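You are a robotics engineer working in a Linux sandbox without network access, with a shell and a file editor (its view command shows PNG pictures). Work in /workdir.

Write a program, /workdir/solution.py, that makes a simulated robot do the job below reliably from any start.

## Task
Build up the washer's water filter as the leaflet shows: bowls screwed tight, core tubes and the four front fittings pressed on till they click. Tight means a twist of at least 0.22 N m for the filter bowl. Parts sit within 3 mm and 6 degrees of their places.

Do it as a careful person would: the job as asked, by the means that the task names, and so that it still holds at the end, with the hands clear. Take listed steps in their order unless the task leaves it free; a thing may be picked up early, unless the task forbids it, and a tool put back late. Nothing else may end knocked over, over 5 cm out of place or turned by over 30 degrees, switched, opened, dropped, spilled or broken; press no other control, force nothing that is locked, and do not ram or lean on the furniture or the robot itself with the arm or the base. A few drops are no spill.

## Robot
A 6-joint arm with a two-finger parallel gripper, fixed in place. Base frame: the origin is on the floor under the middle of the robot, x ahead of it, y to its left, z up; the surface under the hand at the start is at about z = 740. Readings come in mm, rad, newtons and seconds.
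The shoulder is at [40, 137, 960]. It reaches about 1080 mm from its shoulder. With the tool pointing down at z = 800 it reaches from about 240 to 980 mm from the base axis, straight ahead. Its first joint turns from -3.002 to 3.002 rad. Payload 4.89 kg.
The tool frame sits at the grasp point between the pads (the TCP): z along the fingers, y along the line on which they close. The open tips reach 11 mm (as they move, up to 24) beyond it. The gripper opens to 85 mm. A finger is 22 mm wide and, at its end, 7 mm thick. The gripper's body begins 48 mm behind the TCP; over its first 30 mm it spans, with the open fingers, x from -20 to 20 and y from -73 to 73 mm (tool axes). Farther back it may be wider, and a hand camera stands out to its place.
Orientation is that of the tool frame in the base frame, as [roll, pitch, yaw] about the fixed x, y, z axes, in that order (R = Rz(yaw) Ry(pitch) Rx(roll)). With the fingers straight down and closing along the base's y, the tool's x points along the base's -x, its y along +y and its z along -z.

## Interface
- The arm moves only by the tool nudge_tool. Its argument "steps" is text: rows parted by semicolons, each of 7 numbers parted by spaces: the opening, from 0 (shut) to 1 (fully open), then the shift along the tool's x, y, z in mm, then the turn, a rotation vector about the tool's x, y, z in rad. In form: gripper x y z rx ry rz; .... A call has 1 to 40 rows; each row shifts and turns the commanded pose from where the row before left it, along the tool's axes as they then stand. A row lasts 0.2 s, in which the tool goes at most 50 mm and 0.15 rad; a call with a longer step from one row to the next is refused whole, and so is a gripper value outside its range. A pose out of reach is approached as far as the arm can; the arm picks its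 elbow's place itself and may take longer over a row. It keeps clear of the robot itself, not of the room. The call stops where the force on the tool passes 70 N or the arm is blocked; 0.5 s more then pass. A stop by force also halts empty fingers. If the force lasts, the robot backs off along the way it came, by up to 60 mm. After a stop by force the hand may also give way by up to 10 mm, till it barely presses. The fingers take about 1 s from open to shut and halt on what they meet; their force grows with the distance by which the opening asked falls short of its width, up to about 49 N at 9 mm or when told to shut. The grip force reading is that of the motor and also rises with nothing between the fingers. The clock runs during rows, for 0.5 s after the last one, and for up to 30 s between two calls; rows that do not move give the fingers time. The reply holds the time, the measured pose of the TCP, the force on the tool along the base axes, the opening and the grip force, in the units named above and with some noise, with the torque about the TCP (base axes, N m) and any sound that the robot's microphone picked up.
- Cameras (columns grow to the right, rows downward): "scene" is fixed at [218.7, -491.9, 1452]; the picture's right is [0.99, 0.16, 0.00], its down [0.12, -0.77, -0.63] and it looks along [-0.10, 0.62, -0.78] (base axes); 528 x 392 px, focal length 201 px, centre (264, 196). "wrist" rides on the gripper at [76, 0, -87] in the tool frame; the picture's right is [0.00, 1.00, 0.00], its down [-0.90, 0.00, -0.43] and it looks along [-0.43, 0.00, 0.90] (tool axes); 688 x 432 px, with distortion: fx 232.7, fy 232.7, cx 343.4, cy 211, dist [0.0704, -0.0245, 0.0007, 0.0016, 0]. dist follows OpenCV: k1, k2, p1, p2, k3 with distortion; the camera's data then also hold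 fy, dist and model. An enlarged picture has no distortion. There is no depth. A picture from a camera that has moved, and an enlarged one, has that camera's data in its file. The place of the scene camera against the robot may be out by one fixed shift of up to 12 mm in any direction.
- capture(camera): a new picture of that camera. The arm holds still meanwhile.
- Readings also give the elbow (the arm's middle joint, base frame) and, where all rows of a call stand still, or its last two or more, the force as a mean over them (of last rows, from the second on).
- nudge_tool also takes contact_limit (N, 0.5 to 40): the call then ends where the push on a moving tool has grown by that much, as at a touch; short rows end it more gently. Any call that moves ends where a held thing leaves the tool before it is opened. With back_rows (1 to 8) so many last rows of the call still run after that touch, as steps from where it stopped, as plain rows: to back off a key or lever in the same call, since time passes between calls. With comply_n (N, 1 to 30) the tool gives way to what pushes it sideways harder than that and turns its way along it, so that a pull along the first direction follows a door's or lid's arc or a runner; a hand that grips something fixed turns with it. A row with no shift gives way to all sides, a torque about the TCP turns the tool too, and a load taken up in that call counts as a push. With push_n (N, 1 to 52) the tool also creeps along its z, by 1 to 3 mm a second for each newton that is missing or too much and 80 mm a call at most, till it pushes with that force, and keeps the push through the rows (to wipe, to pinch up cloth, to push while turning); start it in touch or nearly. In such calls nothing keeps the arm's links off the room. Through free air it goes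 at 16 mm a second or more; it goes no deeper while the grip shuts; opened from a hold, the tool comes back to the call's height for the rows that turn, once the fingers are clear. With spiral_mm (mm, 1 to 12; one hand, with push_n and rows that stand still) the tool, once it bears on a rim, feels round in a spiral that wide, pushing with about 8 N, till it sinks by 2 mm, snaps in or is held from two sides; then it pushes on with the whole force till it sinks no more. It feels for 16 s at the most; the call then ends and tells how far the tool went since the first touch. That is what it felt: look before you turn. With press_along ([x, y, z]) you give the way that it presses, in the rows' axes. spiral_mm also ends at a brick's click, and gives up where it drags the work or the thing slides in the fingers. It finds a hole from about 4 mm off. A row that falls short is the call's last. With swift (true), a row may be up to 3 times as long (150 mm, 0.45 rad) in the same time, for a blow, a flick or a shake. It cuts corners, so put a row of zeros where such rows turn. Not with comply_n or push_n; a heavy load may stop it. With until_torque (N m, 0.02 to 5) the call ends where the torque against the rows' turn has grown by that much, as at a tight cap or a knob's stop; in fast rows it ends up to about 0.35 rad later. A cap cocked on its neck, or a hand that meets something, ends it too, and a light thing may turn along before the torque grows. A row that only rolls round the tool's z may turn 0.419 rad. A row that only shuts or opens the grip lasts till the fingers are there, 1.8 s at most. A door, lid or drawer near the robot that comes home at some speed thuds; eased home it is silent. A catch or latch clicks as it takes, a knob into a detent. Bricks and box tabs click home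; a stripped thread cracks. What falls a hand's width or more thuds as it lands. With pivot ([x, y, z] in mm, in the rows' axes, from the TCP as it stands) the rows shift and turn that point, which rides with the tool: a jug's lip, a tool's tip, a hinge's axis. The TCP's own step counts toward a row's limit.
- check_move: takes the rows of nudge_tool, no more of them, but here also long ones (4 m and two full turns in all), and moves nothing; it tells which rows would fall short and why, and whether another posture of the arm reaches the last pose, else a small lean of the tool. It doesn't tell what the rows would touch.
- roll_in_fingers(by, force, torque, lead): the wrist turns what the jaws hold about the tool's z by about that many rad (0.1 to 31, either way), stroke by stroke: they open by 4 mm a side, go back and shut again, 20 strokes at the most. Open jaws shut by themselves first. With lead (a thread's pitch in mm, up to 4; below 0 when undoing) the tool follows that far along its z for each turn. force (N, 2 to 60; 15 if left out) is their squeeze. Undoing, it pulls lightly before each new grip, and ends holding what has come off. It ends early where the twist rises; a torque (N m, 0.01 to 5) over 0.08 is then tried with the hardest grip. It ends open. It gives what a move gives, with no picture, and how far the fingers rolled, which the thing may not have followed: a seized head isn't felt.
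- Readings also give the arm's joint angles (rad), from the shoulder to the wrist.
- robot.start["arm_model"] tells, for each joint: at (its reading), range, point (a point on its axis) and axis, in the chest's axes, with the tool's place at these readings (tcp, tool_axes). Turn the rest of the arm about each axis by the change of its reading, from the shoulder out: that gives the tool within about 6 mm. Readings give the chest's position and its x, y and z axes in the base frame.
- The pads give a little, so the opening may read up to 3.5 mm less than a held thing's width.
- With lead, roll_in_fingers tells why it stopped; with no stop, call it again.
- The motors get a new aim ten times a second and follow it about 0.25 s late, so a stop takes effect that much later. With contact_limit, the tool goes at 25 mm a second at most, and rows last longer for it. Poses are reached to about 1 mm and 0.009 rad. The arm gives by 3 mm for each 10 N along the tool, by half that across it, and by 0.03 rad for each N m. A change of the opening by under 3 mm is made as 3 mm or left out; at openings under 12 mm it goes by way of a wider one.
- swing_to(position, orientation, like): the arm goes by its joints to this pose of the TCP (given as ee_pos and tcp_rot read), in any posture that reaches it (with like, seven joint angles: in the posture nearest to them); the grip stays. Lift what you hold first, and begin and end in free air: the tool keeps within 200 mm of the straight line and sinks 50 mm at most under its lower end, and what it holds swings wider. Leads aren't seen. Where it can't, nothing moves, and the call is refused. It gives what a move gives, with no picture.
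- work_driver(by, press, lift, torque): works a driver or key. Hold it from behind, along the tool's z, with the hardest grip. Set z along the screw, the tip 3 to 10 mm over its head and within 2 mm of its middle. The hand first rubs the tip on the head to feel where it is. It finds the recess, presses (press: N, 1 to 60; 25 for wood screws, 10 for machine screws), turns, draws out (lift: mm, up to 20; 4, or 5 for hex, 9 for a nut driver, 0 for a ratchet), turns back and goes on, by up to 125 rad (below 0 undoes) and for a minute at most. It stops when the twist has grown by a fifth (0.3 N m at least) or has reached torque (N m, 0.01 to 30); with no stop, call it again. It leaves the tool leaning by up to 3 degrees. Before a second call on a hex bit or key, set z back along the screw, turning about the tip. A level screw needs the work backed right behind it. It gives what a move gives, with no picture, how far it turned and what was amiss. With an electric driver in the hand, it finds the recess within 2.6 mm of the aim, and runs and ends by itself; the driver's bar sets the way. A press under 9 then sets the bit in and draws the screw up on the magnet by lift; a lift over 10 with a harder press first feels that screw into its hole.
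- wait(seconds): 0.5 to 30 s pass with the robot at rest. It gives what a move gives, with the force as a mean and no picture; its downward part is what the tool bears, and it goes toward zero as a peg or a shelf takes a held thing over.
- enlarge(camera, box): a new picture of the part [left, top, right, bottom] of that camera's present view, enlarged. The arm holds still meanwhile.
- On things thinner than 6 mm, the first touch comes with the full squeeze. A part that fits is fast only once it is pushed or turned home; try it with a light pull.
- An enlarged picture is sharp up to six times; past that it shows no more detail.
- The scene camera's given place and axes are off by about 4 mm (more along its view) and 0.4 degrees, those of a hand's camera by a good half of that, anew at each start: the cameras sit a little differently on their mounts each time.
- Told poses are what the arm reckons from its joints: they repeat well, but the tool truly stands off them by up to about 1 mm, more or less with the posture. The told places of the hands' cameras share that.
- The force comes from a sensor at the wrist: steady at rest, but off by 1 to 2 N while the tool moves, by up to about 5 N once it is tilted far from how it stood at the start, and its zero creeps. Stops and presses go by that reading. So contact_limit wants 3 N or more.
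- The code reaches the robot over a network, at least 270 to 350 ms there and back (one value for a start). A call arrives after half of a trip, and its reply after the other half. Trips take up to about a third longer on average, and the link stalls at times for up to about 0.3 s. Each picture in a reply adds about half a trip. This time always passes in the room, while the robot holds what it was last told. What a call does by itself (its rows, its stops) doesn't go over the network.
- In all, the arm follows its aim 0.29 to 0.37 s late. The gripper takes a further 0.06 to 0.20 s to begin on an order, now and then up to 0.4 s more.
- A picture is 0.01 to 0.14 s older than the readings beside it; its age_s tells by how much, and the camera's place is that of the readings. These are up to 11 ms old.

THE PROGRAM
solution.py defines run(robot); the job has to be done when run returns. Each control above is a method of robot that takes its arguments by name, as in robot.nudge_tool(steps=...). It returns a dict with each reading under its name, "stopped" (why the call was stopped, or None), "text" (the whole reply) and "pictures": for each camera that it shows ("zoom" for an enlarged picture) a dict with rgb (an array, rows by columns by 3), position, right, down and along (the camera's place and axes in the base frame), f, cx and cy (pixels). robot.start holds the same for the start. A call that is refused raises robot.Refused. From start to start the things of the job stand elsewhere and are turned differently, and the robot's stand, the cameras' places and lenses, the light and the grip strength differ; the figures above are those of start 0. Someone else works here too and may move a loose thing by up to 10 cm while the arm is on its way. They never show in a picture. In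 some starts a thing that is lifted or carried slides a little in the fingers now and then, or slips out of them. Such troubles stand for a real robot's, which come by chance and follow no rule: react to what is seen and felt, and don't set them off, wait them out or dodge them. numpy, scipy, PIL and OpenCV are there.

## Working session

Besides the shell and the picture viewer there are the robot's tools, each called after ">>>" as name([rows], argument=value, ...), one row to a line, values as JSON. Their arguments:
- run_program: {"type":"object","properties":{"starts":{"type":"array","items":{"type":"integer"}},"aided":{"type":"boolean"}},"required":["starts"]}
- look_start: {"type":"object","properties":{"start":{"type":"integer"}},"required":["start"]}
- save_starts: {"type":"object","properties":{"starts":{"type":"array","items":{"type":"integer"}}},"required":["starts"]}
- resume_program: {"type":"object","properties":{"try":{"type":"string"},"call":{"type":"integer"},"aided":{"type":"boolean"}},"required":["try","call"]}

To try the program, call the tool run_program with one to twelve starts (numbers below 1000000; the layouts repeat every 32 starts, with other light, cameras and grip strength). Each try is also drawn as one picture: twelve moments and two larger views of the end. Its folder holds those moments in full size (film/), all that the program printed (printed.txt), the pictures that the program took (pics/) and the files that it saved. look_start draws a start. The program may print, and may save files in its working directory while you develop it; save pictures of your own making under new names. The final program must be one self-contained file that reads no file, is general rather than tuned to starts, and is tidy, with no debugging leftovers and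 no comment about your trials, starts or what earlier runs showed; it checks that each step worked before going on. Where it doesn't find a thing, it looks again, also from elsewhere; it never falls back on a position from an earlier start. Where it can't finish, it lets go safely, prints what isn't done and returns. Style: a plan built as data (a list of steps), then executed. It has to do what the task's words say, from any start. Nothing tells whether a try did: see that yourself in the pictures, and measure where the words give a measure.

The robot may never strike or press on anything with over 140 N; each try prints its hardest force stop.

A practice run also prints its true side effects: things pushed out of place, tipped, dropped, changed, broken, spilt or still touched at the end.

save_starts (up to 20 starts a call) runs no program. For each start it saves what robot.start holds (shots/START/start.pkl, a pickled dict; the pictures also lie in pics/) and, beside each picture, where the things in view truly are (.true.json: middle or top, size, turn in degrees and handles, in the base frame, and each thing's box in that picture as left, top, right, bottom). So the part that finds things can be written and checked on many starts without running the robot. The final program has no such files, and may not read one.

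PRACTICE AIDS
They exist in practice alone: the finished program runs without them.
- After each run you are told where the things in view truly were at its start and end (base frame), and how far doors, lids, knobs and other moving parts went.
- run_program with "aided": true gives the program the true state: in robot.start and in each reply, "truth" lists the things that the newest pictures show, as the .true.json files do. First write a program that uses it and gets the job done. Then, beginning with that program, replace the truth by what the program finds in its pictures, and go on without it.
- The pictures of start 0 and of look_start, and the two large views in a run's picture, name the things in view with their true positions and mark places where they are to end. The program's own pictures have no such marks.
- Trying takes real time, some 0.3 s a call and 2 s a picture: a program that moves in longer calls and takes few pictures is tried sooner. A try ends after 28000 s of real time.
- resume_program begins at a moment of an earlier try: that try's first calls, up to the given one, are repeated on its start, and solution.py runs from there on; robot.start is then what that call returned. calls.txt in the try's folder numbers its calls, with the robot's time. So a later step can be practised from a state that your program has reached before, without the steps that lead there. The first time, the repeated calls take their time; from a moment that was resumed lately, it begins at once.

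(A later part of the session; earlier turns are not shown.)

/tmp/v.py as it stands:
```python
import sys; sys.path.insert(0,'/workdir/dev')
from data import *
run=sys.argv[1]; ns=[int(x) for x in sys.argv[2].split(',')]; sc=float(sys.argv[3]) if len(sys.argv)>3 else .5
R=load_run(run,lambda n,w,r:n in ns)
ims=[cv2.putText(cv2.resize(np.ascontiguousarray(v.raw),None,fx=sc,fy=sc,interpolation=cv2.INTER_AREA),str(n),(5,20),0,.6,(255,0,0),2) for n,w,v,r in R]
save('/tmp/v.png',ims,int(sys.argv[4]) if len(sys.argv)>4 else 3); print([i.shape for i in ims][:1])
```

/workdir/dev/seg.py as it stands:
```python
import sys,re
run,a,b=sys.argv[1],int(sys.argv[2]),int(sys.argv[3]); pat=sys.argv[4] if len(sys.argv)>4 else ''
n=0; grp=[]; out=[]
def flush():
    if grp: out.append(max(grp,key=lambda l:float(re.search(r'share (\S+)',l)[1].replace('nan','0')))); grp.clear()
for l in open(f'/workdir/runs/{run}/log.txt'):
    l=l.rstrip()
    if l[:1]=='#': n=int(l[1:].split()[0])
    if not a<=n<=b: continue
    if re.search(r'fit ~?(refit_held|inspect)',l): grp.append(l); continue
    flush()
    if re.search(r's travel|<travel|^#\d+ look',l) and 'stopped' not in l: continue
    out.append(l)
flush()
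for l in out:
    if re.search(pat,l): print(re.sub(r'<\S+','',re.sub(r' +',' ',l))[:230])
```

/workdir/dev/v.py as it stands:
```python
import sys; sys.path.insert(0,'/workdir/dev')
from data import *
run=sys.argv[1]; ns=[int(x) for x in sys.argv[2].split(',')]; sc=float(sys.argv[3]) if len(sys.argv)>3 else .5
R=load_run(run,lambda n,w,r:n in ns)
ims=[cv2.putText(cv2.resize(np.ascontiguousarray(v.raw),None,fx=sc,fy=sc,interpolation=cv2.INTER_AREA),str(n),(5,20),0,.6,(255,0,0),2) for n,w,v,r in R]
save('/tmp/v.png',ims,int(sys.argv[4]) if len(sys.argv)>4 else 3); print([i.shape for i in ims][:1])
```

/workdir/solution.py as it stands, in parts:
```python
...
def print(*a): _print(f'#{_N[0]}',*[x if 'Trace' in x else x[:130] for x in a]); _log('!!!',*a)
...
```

```bash
cd /workdir; python dev/seg.py 038_start26 598 630 | cut -c1-330 | grep -v "^ fit\|look"; echo; python dev/seg.py 038_start16 436 455 | cut -c1-330 | grep -v "^ fit\|look"
```

```text
 strays filter bowl [(0.35, 680.0, 147.0, 789.0, 0), (0.35, 680.0, 147.0, 789.0, 0), (0.35, 680.0, 147.0, 789.0, 0), (0.35, 680.0, 147.0, 789.0, 0)] true-est [ 0.04 0.05 -0.03] tilt 0
 grasp filter bowl grips_on w 51 part lean 0 tilt -0 hand lean 0 roll 0.0 room 15.0
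#603 1268s hover [680.5, 147.2, 867.5] F [-0.4, -1.2, 0.1] o 61.2
#605 1270s close_on [680.5, 147.2, 867.7] F [-0.4, -1.1, 0.0] o 61.2
#606 1274s close_on [680.6, 147.0, 829.0] F [-0.3, 0.1, 0.8] o 61.2
#608 1275s close_on [680.6, 147.0, 828.9] F [-0.2, 0.2, 1.0] o 61.2
#609 1278s grip [680.2, 147.2, 829.2] F [-0.1, -0.7, 4.2] o 50.4
#610 1279s take [680.0, 147.0, 853.7] F [-0.1, 0.3, -0.6] o 50.4
 head [692.36 364.57] 51.11 [] [0.9]
 head [692.36 364.57] 51.11 [] [0.9]
#614 1289s centre [669.0, 382.3, 943.9] F [-0.3, 0.3, -0.3] o 50.4
#615 1290s centre [669.7, 383.1, 943.4] F [-0.2, 0.0, -0.5] o 50.4
#616 1293s lower [670.0, 383.1, 936.4] F [0.2, 0.0, -0.3] o 50.4
#617 1297s lower [669.8, 383.3, 875.2] F [0.5, -0.9, -0.3] o 50.4
#618 1299s lower [669.7, 382.7, 869.1] F [-1.8, -1.2, 0.4] o 50.4 stopped in row 7: TOUCH
#619 1301s grip [669.7, 382.7, 869.1] F [-0.2, 0.0, 0.5] o 58.8
#620 1361s roll [670.6, 383.1, 862.5] F [-0.4, -0.7, -0.2] o 73.5 fingers rolled: 17.279 | strokes: 6
#621 1388s roll [669.5, 382.7, 862.7] F [-0.2, -0.1, 0.1] o 73.5 fingers rolled: 1.501 | strokes: 3 | stopped: the twist at the wrist rose to the torque asked for
#622 1389s fasten [669.4, 382.8, 902.1] F [0.1, -0.5, 0.0] o 73.5
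 head [691.78 364.48] 51.41 [] [0.2]
 head [691.02 363.55] 48.96 [] [0.22]
!!! filter bowl at +0 mm along the head: the head is not where it was
#625 1399s stand_off [669.9, 383.2, 942.3] F [-1.0, -0.1, -0.4] o 73.5
 head [691.53 364.13] 50.44 [] [0.17]
 head [691.18 363.75] 49.41 [] [0.17]
 head [686.92 359.89] 37.81 [] [0.9]
 head [686.92 359.89] 37.81 [] [0.9]

#437 766s close_on [741.0, 343.1, 828.4] F [0.0, -1.0, 0.4] o 61.6
#438 769s grip [741.0, 343.2, 828.8] F [0.2, -1.0, 0.5] o 50.4
#439 771s take [740.5, 343.3, 853.5] F [0.6, -0.5, -0.8] o 50.4
 head [733.78 176.8 ] 34.20 [] [0.89]
 head [733.77 176.8 ] 34.20 [] [0.89]
#443 780s centre [647.2, 151.9, 946.3] F [0.6, -0.7, -0.2] o 50.4
#444 782s lower [647.4, 151.7, 938.3] F [0.2, -0.5, -0.2] o 50.4
#445 786s lower [647.5, 152.1, 877.4] F [0.5, -0.2, -0.1] o 50.4
#446 789s lower [647.4, 152.3, 871.4] F [-0.2, -0.8, 0.1] o 50.4 stopped in row 7: TOUCH
#447 790s grip [647.4, 152.3, 871.4] F [0.0, -0.9, -0.2] o 58.9
#448 870s roll [647.5, 152.5, 864.6] F [0.1, 0.1, 0.7] o 73.6 fingers rolled: 18.989 | strokes: 8 | stopped: the twist at the wrist rose to the torque asked for
#449 872s fasten [647.0, 152.5, 903.7] F [0.7, -0.5, 0.3] o 73.6
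 head [733.47 175.36] 33.30 [] [0.24]
 head [733.49 174.89] 32.99 [] [0.24]
!!! filter bowl at -85 mm along the head: the head is not where it was
#452 880s stand_off [647.1, 152.8, 941.1] F [0.5, -0.4, -0.2] o 73.6
 head [733.43 176.88] 33.96 [] [0.15]
 head [734.21 173.85] 31.94 [] [0.19]
```

```bash
cd /workdir; python dev/seg.py 038_start7 513 682 'grasp |strays|!!!|fit refit_l|grip \[|stopped' | cut -c1-200 | head -40; grep -n "look refit_loose\|look hover\|look close_on" runs/038_start7/log.txt | awk -F'[#: ]' '$3>560 && $3<600 {print $3}' | tr '\n' ' '
```

```text
!!! filter bowl at +85 mm along the head: DROPPED
 strays filter bowl [(0.34, 780.0, 168.0, 774.0, 94), (0.09, 515.0, 243.0, 792.0, 103), (0.05, 573.0, 242.0, 822.0, 6), (0.04, 584.0, 236.0, 823.0, 7)] true-est [-0.84 0.36 0.15] tilt 95
 strays filter bowl [(0.45, 780.0, 168.0, 774.0, 95), (0.44, 780.0, 168.0, 774.0, 95), (0.04, 772.0, 196.0, 801.0, 3), (0.04, 774.0, 190.0, 791.0, 2)] true-est [-0.94 0.25 0.48] tilt 95
 strays inlet hose tail [(0.0, 402.0, 492.0, 761.0, 17), (0.0, 851.0, 30.0, 762.0, 1), (0.0, 337.0, 557.0, 763.0, 15), (0.0, 812.0, 235.0, 760.0, 9)]
 strays seal ring []
 grasp filter bowl grips_on w 51 part lean 95 tilt 43 hand lean 52 roll 0.8 room 15.0
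 fit refit_loose filter bowl [767.63 214.81 777.51] moved [-0.07 0.29 -0. ] lean 94.7 share 0.72 col 0.77 true-est [ 11.37 -46.81 -42.51] tilt 95
 fit refit_loose filter bowl [767.33 214.9 777.51] moved [-0.3 0.09 -0. ] lean 94.7 share 0.72 col 0.65 true-est [ 11.67 -46.9 -42.51] tilt 95
#574 1308s close_on [789.4, 126.4, 809.8] F [-3.0, -0.4, 2.8] o 61.1 stopped in row 16: TOUCH
 grasp filter bowl grips_on w 51 part lean 95 tilt 34 hand lean 60 roll 0.7 room 8.1
 fit refit_loose filter bowl [767.69 214.69 777.52] moved [ 0.36 -0.2 0.01] lean 94.7 share 0.70 col 0.69 true-est [ 11.31 -46.69 -42.52] tilt 95
 fit refit_loose filter bowl [767.18 214.4 777.52] moved [-0.5 -0.29 0.01] lean 94.7 share 0.67 col 0.66 true-est [ 11.82 -46.4 -42.52] tilt 95
#581 1323s close_on [789.2, 125.7, 808.7] F [-3.9, -0.3, 3.5] o 60.9 stopped in row 17: TOUCH
 grasp filter bowl grips_on w 51 part lean 95 tilt 34 hand lean 60 roll 0.7 room 8.4
 fit refit_loose filter bowl [767.48 214.44 777.52] moved [0.29 0.04 0.01] lean 94.7 share 0.67 col 0.69 true-est [ 11.52 -46.44 -42.52] tilt 95
 fit refit_loose filter bowl [767.22 214.73 777.52] moved [-0.26 0.28 0.01] lean 94.7 share 0.68 col 0.66 true-est [ 11.78 -46.73 -42.52] tilt 95
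#588 1339s close_on [789.4, 125.4, 808.8] F [-3.8, -0.1, 3.0] o 61.1 stopped in row 17: TOUCH
 grasp filter bowl grips_on w 51 part lean 95 tilt 34 hand lean 60 roll 0.7 room 8.2
 fit refit_loose filter bowl [767.65 214.66 777.52] moved [ 0.43 -0.06 0.01] lean 94.7 share 0.69 col 0.69 true-est [ 11.35 -46.66 -42.52] tilt 95
 fit refit_loose filter bowl [767.37 214.57 777.52] moved [-0.28 -0.09 0.01] lean 94.7 share 0.68 col 0.66 true-est [ 11.63 -46.57 -42.52] tilt 95
#595 1354s close_on [788.8, 124.8, 808.4] F [-3.3, -0.2, 3.0] o 60.9 stopped in row 17: TOUCH
!!! filter bowl at +85 mm along the head: the fingers do not get at the filter bowl
 strays filter bowl [(0.34, 780.0, 167.0, 774.0, 94), (0.08, 516.0, 242.0, 790.0, 104), (0.05, 573.0, 243.0, 822.0, 6), (0.05, 584.0, 236.0, 821.0, 8)] true-est [-0.78 0.63 0.21] tilt 95
 strays filter bowl [(0.41, 780.0, 168.0, 774.0, 95), (0.41, 780.0, 168.0, 774.0, 95), (0.04, 772.0, 195.0, 802.0, 3), (0.04, 774.0, 190.0, 791.0, 3)] true-est [-0.96 0.23 0.09] tilt 95
 strays inlet hose tail [(0.0, 814.0, 231.0, 765.0, 13), (0.0, 403.0, 491.0, 761.0, 17), (0.0, 333.0, 560.0, 765.0, 14), (0.0, 852.0, 30.0, 765.0, 7)]
 strays seal ring []
 grasp filter bowl grips_on w 51 part lean 95 tilt 34 hand lean 60 roll 0.7 room 8.2
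 fit refit_loose filter bowl [767.69 214.22 777.94] moved [ 0.1 -0.27 0. ] lean 94.8 share 0.67 col 0.70 true-est [ 11.31 -46.22 -42.94] tilt 95
 fit refit_loose filter bowl [767.31 214.2 777.92] moved [-0.38 -0.02 -0.02] lean 94.8 share 0.64 col 0.66 true-est [ 11.69 -46.2 -42.92] tilt 95
#658 1524s close_on [791.5, 126.4, 808.3] F [-4.1, -0.1, 3.0] o 60.9 stopped in row 17: TOUCH
 grasp filter bowl grips_on w 51 part lean 95 tilt 34 hand lean 60 roll 0.7 room 8.3
 fit refit_loose filter bowl [767.45 214.4 777.94] moved [ 0.14 0.19 -0. ] lean 94.8 share 0.68 col 0.71 true-est [ 11.55 -46.4 -42.94] tilt 95
 fit refit_loose filter bowl [767.17 214.4 777.93] moved [-0.28 0. -0.01] lean 94.8 share 0.64 col 0.67 true-est [ 11.83 -46.4 -42.93] tilt 95
#665 1539s close_on [791.5, 125.3, 808.3] F [-3.9, -0.7, 2.8] o 61.1 stopped in row 17: TOUCH
 grasp filter bowl grips_on w 51 part lean 95 tilt 34 hand lean 60 roll 0.7 room 8.2
 fit refit_loose filter bowl [767.4 214.47 777.94] moved [ 0.23 0.07 -0. ] lean 94.8 share 0.70 col 0.71 true-est [ 11.6 -46.47 -42.94] tilt 95
 fit refit_loose filter bowl [767.39 214.52 777.93] moved [-0.01 0.05 -0.01] lean 94.8 share 0.64 col 0.66 true-est [ 11.61 -46.52 -42.93] tilt 95
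#672 1554s close_on [791.2, 125.3, 808.4] F [-3.9, 0.2, 2.5] o 60.9 stopped in row 17: TOUCH
 grasp filter bowl grips_on w 51 part lean 95 tilt 34 hand lean 60 roll 0.7 room 8.1
 fit refit_loose filter bowl [767.59 214.64 777.94] moved [ 0.2 0.12 -0.01] lean 94.8 share 0.70 col 0.71 true-est [ 11.41 -46.64 -42.94] tilt 95
570 572 577 579 584 586 591 593 
```

```bash
cd /workdir; python dev/v.py 038_start7 570,572 0.8 2; python dev/seg.py 038_start7 513 570 'found' | cut -c1-300; cat > /tmp/t_roll.py <<'E'
import re,glob,numpy as np
R=[]
for f in sorted(glob.glob('/workdir/runs/03[3-8]*/log.txt')):
    L=open(f).read().split('\n'); yaw=None; i=0; step=''
    while i<len(L):
        l=L[i]
        if l.startswith('====='): step=l[6:28]
        m=re.match(r'\s+head \[.*?\] (\S+) \[.*?\] \[(\S+?)\s*\]',l)
        if m and m[2]!='nan' and float(m[2])>.5: yaw=float(m[1])
        if 'fingers rolled' in l:
            rolls=[]
            while 'fingers rolled' in L[i]: rolls.append(re.search(r'rolled: (\S+) \| strokes: (\d+)',L[i]).groups()); i+=1
            for k in L[i:]:
                m=re.match(r'\s+head \[.*?\] (\S+) \[.*?\] \[(\S+?)\s*\]',k)
                if m and m[2]!='nan' and float(m[2])>.5: break
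            R.append((f.split('/')[3],step,round((float(m[1])-yaw+180)%360-180,1),round(sum(float(a) for a,b in rolls),2),[f'{float(a):.1f}/{b}' for a,b in rolls]))
        i+=1
d=np.array([r[2] for r in R]); print(len(R),np.percentile(d,[0,2,5,10,25,50,75,100]))
t=np.array([r[3] for r in R]); print(np.percentile(t,[0,5,25,50,75,95,100]))
for r in sorted(R,key=lambda r:r[2])[:16]: print(r)
print([ (r[3],r[4]) for r in R if abs(r[2])<.3][:14])
E
python /tmp/t_roll.py; grep -n "roll_in_fingers" -r runs/0[01]*_start*/solution.py runs/02[0-9]_start*/solution.py 2>/dev/null | sed 's/.*roll_in_fingers/roll/' | sort | uniq -c | head; grep -h "arm.roll(" runs/02*/solution.py | sort | uniq -c
```

```text
[(346, 550, 3)]
 found 3 of 5 [('shut-off', 888.0, 215.0, 745.0), ('outlet h', 987.0, 117.0, 745.0), ('pressure', 863.0, -21.0, 740.0)]
100 [-13.3    -6.818  -3.01   -2.11   -0.6    -0.2     0.1     3.4  ]
[ 0.     12.7325 18.69   18.81   18.9    19.0105 19.5   ]
('038_start26', 'filter bowl at +0 mm a', -13.3, 18.78, ['17.3/6', '1.5/3'])
('038_start26', 'filter bowl at +85 mm ', -7.7, 18.83, ['18.8/8'])
('038_start16', 'filter bowl at -85 mm ', -6.8, 18.99, ['19.0/8'])
('034_start14', 'filter bowl at -85 mm ', -4.1, 18.95, ['17.1/6', '1.9/3'])
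('034_start14', 'filter bowl at +0 mm a', -3.2, 18.87, ['18.9/8'])
('033_start28', 'filter bowl at +0 mm a', -3.0, 18.88, ['17.5/6', '1.4/3'])
('036_start1007', 'filter bowl at +0 mm a', -2.7, 18.68, ['17.3/6', '1.4/3'])
('038_start12', 'filter bowl at +0 mm a', -2.4, 18.97, ['16.8/6', '2.2/3'])
('037_start16', 'filter bowl at -85 mm ', -2.3, 18.68, ['17.3/6', '1.4/3'])
('038_start16', 'filter bowl at +0 mm a', -2.2, 18.82, ['18.8/8'])
('036_start1010', 'filter bowl at +0 mm a', -2.1, 18.83, ['16.9/6', '1.9/3'])
('033_start10', 'filter bowl at +0 mm a', -2.0, 18.94, ['17.1/6', '1.8/3'])
('036_start1007', 'filter bowl at -85 mm ', -1.9, 18.73, ['18.7/8'])
('036_start1000', 'filter bowl at +0 mm a', -1.7, 18.8, ['16.9/6', '1.9/3'])
('036_start1011', 'filter bowl at +0 mm a', -1.7, 18.69, ['17.6/7', '1.1/3'])
('033_start9', 'filter bowl at +85 mm ', -1.3, 18.75, ['16.9/6', '1.8/3'])
[(19.09, ['17.3/7', '1.8/3']), (18.64, ['16.8/6', '1.9/3']), (19.02, ['19.0/8']), (18.83, ['16.9/6', '1.9/3']), (18.83, ['18.7/7', '0.2/2']), (18.99, ['18.9/7', '0.1/2']), (18.99, ['18.9/7', '0.1/2']), (19.27, ['17.8/7', '1.5/3']), (18.64, ['18.0/7', '0.7/2']), (18.83, ['17.5/7', '1.4/3']), (19.5, ['17.3/7', '2.2/3']), (18.85, ['17.5/7', '1.4/3']), (18.83, ['18.7/7', '0.2/2']), (18.85, ['18.9/7', '0.0/2'])]
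     11 roll(**k); s.log('roll'); s.sync(); s.g=s.last['opening']/85
     29 roll(**options)
     15             self.arm.roll(by=24, force=25, torque=TIGHT, lead=3)
```

View /tmp/v.png

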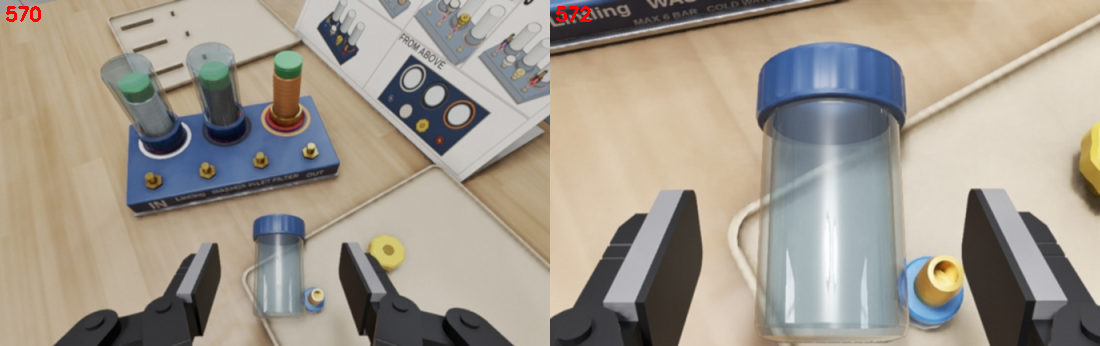

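```bash
cd /workdir; wc -l src/*; cat src/a_geometry.py; cat src/g_plan.py
```

```text
  273 src/a_geometry.py
  312 src/b_vision.py
  279 src/c_finding.py
  137 src/d_arm.py
  290 src/e_scene.py
  476 src/f_job.py
   30 src/g_plan.py
 1797 total
"""Builds up the washer's water filter, part by part, as its leaflet shows.

Lengths are in mm, angles in rad and forces in N; places are in the base frame.
"""
import re
from dataclasses import dataclass, field
from functools import cached_property
from itertools import product

import cv2
import numpy as np
from scipy.ndimage import gaussian_filter, maximum_filter
from scipy.spatial import ConvexHull
from scipy.spatial.transform import Rotation

UP = np.array([0.0, 0.0, 1.0])
TABLE, TRAY, RAIL, PLATE = 740.0, 745.0, 753.0, 770.0


# ------------------------------------------------------------------ the things

@dataclass(frozen=True)
class Kind:
    """A sort of part: a body of revolution, measured up from its foot."""
    name: str
    body: tuple             # stacked cylinders: (from, to, radius)
    marks: tuple            # further circles on its upper face: (height, radius)
    patch: tuple            # where its colour shows from above: (height, radius)
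    colour: str
    grip: tuple             # the stretch that the pads cover: (from, to)
    width: float            # what lies between the pads there
    beside: float = 0.0     # how far off its axis it is taken
    play: float = 0.15      # how far off centre it may sit, in the fingers or on its place
    reversible: bool = False

    @property
    def height(self):
        return max(self.body[-1][1], *(height for height, _ in self.marks))

    @property
    def radius(self):
        return max(radius for _, _, radius in self.body)

    @property
    def coloured(self):
        """The cylinder of the body that bears the colour."""
        return next(cylinder for cylinder in self.body if self.patch[0] <= cylinder[1])


def cartridge(name, colour):
    return Kind(name, ((0, 69.5, 17),), ((67.8, 8), (70, 9.8)), (69.5, 14), colour, (40, 70), 34,
                reversible=True)


def hose_tail(name, colour):
    return Kind(name, ((0, 17.5, 11.5), (19, 41, 6.7)), ((44.3, 5.6), (44.3, 3.9)), (5, 8),
                colour, (3.5, 17.5), 23)


RING = Kind('seal ring', ((1, 3, 28),), ((2, 21.8),), (3, 25.2), 'red', (-1, 4), 8.5,
            beside=24, play=1, reversible=True)
TUBE = Kind('core tube', ((0, 77, 7.5),), ((79, 5.5),), (77, 3), 'pale', (43, 77), 15)
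SEDIMENT = cartridge('sediment cartridge', 'white')
CARBON = cartridge('carbon cartridge', 'black')
RESIN = cartridge('resin cartridge', 'orange')
CAP = Kind('cartridge cap', ((0, 12, 16.5),), ((13.7, 15.6),), (12, 10), 'green', (2, 12), 33)
BOWL = Kind('filter bowl', ((0, 19, 28), (19, 91.5, 25.5)), ((94.5, 24), (97, 21.9)), (9, 25),
            'blue', (68, 92), 50.6)
GAUGE = Kind('pressure gauge', ((0, 18, 9.5), (18, 30.5, 20.4)), ((32, 19.5), (32, 1.5)),
             (30.5, 14), 'pale', (16, 31), 41)
WHEEL = Kind('shut-off wheel', ((0, 17, 9.5), (17, 27, 18.2)), ((29, 6),), (27, 12), 'yellow',
             (14, 28), 37)
INLET = hose_tail('inlet hose tail', 'azure')
OUTLET = hose_tail('outlet hose tail', 'red')

# The head, in its own frame: x runs from the white ring to the orange one.
PLATE_HALF, PLATE_EDGE = np.array([134.6, 67.1]), 768.3
NECKS = [(-85.0, 28.0), (0.0, 28.0), (85.0, 28.0)]
NECK_TOP, NECK_RADIUS = 786.0, 22.0
PAINT_RADII = (30.4, 35.0)
PINS = [(-100.0, -43.0), (-33.8, -43.0), (33.8, -43.0), (100.0, -43.0)]
PIN_TOP, NUT_TOP, NUT_FLAT = 785.0, 773.5, 9.5

# The leaflet leans back on a stand.
LEAFLET_HALF, LEAFLET_TOP, LEAFLET_SLOPE = 200.0, 1010.0, 0.7


def unit(vector):
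    return vector / np.linalg.norm(vector, axis=-1, keepdims=True)


def turn(vector):
    return Rotation.from_rotvec(vector).as_matrix()


def swing(start, end):
    """The rotation vector of the shortest turn from one direction to another."""
    axis = np.cross(start, end) + (1e-9, 0, 0)
    return unit(axis) * np.arctan2(np.linalg.norm(axis), start @ end)


def heading(angle):
    return np.array([np.cos(angle), np.sin(angle), 0.0])


def circle(count):
    angles = np.arange(count) * 2 * np.pi / count
    return np.stack([np.cos(angles), np.sin(angles), 0 * angles], axis=1)


def on_pose(pose, points):
    """Base-frame places of points given along a level pose's x and y and in true heights."""
    return np.asarray(points, float) @ turn(pose[2] * UP).T + [*pose[:2], 0]


def seen_from(pose, points):
    return (points - [*pose[:2], 0]) @ turn(pose[2] * UP)


@dataclass(eq=False)
class Part:
    kind: Kind
    foot: np.ndarray
    axes: np.ndarray = field(default_factory=lambda: np.eye(3))

    @property
    def cylinders(self):
        return [(self.foot, self.axes, *cylinder) for cylinder in self.kind.body]

    @property
    def lean(self):
        return np.arccos(np.clip(self.axes[2, 2], -1, 1))

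    @property
    def middle(self):
        return self.foot + self.kind.height / 2 * self.axes[:, 2]

    @property
    def bottom(self):
        """The height of its lowest point."""
        return self.foot[2] + min(height * self.axes[2, 2] - radius * np.sin(self.lean)
                                  for *ends, radius in self.kind.body for height in ends)

    @property
    def skin(self):
        """Points on its cylinders."""
        local = [height * UP + radius * circle(12) for low, high, radius in self.kind.body
                 for height in np.linspace(low, high, 2 + int(high - low) // 20)]
        return self.foot + np.concatenate(local) @ self.axes.T

    def surroundings(self, margin):
        rim = (self.kind.radius + margin) * circle(8)
        local = np.concatenate([rim - margin * UP, rim + self.kind.height * UP])
        return self.foot + local @ self.axes.T

    def covers(self, points):
        """Which of the points lie in it, or just off its ends."""
        local = (points - self.middle) @ self.axes
        return ((np.linalg.norm(local[..., :2], axis=-1) < self.kind.radius + 4)
                & (abs(local[..., 2]) < self.kind.height / 2 + 15))

    def reversed(self):
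        """The part turned end for end, its coloured cylinder staying where it is."""
        low, high, _ = self.kind.coloured
        return Part(self.kind, self.foot + (low + high) * self.axes[:, 2], self.axes * [1, -1, -1])

    def moved(self, place, axes):
        return Part(self.kind, place + axes @ self.foot, axes @ self.axes)

    def relative_to(self, place, axes):
        return self.moved(-place @ axes, axes.T)

    def overlaps(self, other):
        apart = np.linalg.norm(self.foot[:2] - other.foot[:2])
        return apart < 0.7 * (self.kind.radius + other.kind.radius)


def hidden_by_cylinders(eye, points, cylinders, slack=0.4):
    """Which of the points have one of the cylinders between them and the eye."""
    hidden = np.zeros(len(points), bool)
    for foot, axes, low, high, radius in cylinders:
        start, ray = (points - foot) @ axes, (eye - points) @ axes
        rise = np.where(abs(ray[:, 2]) < 1e-6, 1e-6, ray[:, 2])
        first, last = np.sort([(low + slack - start[:, 2]) / rise,
                               (high - slack - start[:, 2]) / rise], axis=0).clip(0, 1)
        nearest = -(start[:, :2] * ray[:, :2]).sum(1) / ((ray[:, :2] ** 2).sum(1) + 1e-9)
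        passing = start[:, :2] + nearest.clip(first, last)[:, None] * ray[:, :2]
        hidden |= (last > first) & (np.linalg.norm(passing, axis=1) < radius - slack)
    return hidden


# -------------------------------------------------------------------- the hand

SHOULDER = np.array([60.0, 0.0, 960.0])
ARM_LENGTH, ARM_OFFSET, WRIST_LINK, HAND_LENGTH = 805.0, 133.5, 100.0, 242.0
WRIST_RADIUS = 62.0
ROLL_LIMIT = 2.92
LEAST_TILT, MOST_TILT = -1.06, 0.76     # beyond these, hand or camera meet the table
FULL_OPENING = 85.0
GAP = 10.0              # how much wider than a part the fingers are as they pass it


def fingertip(opening):
    """How far the fingertips reach beyond the TCP."""
    return 0.94 * np.sqrt(57.15 ** 2 - (opening / 2 - 5) ** 2) - 29.5


def hand_boxes(opening):
    """Boxes (low corner, high corner; tool frame) round fingers, body and camera."""
    tip, gap = fingertip(opening), opening / 2
    finger = [((-11, gap, tip - 14), (11, gap + 8, tip)),
              ((-13, gap, tip - 38), (13, gap + 15, tip - 14)),
              ((-20, max(gap - 12, 0), -48), (20, gap + 33, tip - 38))]
    other = [((x0, -y1, z0), (x1, -y0, z1)) for (x0, y0, z0), (x1, y1, z1) in finger]
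    body = [((-20, -73, -78), (20, 73, -48)), ((-45, -65, -260), (45, 65, -78)),
            ((45, -60, -115), (100, 60, -68))]
    return np.array(finger + other + body, float)


def tool_axes(yaw, tilt=0.0):
    """Fingers down, the camera on the side opposite to yaw, the tips swung towards yaw."""
    return turn(yaw * UP) @ np.diag([-1.0, 1.0, -1.0]) @ turn([0, -tilt, 0])


def wrist_links(tcp, along):
    """For a hand that points along a direction: the first joint's angle and the wrist's bends."""
    wrist = tcp - HAND_LENGTH * along
    ahead = (wrist - SHOULDER)[:2]
    first = np.arctan2(ahead[1], ahead[0]) - np.arcsin(min(ARM_OFFSET / np.hypot(*ahead), 1))
    sideways = heading(first + np.pi / 2)
    bend = wrist - WRIST_LINK * unit(np.cross(along, sideways))
    return first, np.array([wrist, bend, bend - ARM_OFFSET * sideways])


def arm_posture(tcp, tool):
    """For a pose of the hand: the last joint's angle and the reach to spare."""
    wrist, bend, forearm = wrist_links(tcp, tool[:, 2])[1]
    link = (bend - wrist) @ tool
    return np.arctan2(-link[1], link[0]), ARM_LENGTH - np.linalg.norm(forearm - SHOULDER)


def rolled_axes(tcp, along, roll):
    """The axes of a hand that points along a direction with the last joint at this angle."""
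    wrist, bend, _ = wrist_links(tcp, along)[1]
    across = turn(roll * along) @ unit(bend - wrist)
    return np.stack([across, np.cross(along, across), along], axis=1)


def glide(start, end, step):
    """Poses on the straight way from one (place, axes) to another, the last joint unwinding."""
    ends = [np.array([*place, *axes[:, 2], arm_posture(place, axes)[0]])
            for place, axes in (start, end)]
    count = max(int(np.ceil(np.linalg.norm(end[0] - start[0]) / step)), 1)
    while True:
        poses = [(row[:3], rolled_axes(row[:3], unit(row[3:6]), row[6]))
                 for row in np.linspace(*ends, count + 1)]
        turns = Rotation.from_matrix([axes for _, axes in poses])
        largest = (turns[:-1].inv() * turns[1:]).magnitude().max()
        if largest < 0.14:
            return poses[1:-1] + [end]
        count = int(count * largest / 0.135) + 1


def within_reach(tcp, tool, rise=0.0):
    """Whether the arm reaches a pose, and can rise from it by so much."""
    postures = [arm_posture(tcp + height * UP, tool) for height in {0.0, rise}]
    return np.hypot(*tcp[:2]) > 330 and all(spare > 0 and abs(roll) < ROLL_LIMIT
                                            for roll, spare in postures)


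def bearing(place):
    """The yaw at which the last joint stands in the middle of its range over this place."""
    return wrist_links(np.array([*place[:2], TABLE]), -UP)[0]


# -------------------------------------------------------------------- the plan

TUBE_TOP = 849.0
PLAN = [
    *(Step(RING, neck, NECK_TOP, PLATE, 'lay') for neck in NECKS),
    *(Step(TUBE, neck, 782, PLATE, 'click') for neck in NECKS),
    *(Step(kind, neck, TUBE_TOP, PLATE, 'slip')
      for kind, neck in zip((SEDIMENT, CARBON, RESIN), NECKS)),
    *(Step(CAP, neck, TUBE_TOP, 840, 'slip') for neck in NECKS),
    *(Step(BOWL, neck, 854, 774, 'screw') for neck in NECKS),
    Step(GAUGE, PINS[1], PIN_TOP, NUT_TOP, 'click'),
    Step(WHEEL, PINS[2], PIN_TOP, NUT_TOP, 'click'),
    Step(INLET, PINS[0], PIN_TOP, NUT_TOP, 'click'),
    Step(OUTLET, PINS[3], PIN_TOP, NUT_TOP, 'click'),
]


def run(robot):
    job, left = Job(robot, PLAN), list(PLAN)
    try:
        job.find_head()
        job.survey()
        while left and job.carry_out(left[0]):
            left.pop(0)
    except Trouble as trouble:
        print(trouble)
    job.finish()
    print('not done: ' + '; '.join(map(str, left)) if left else 'the filter is built up')
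```

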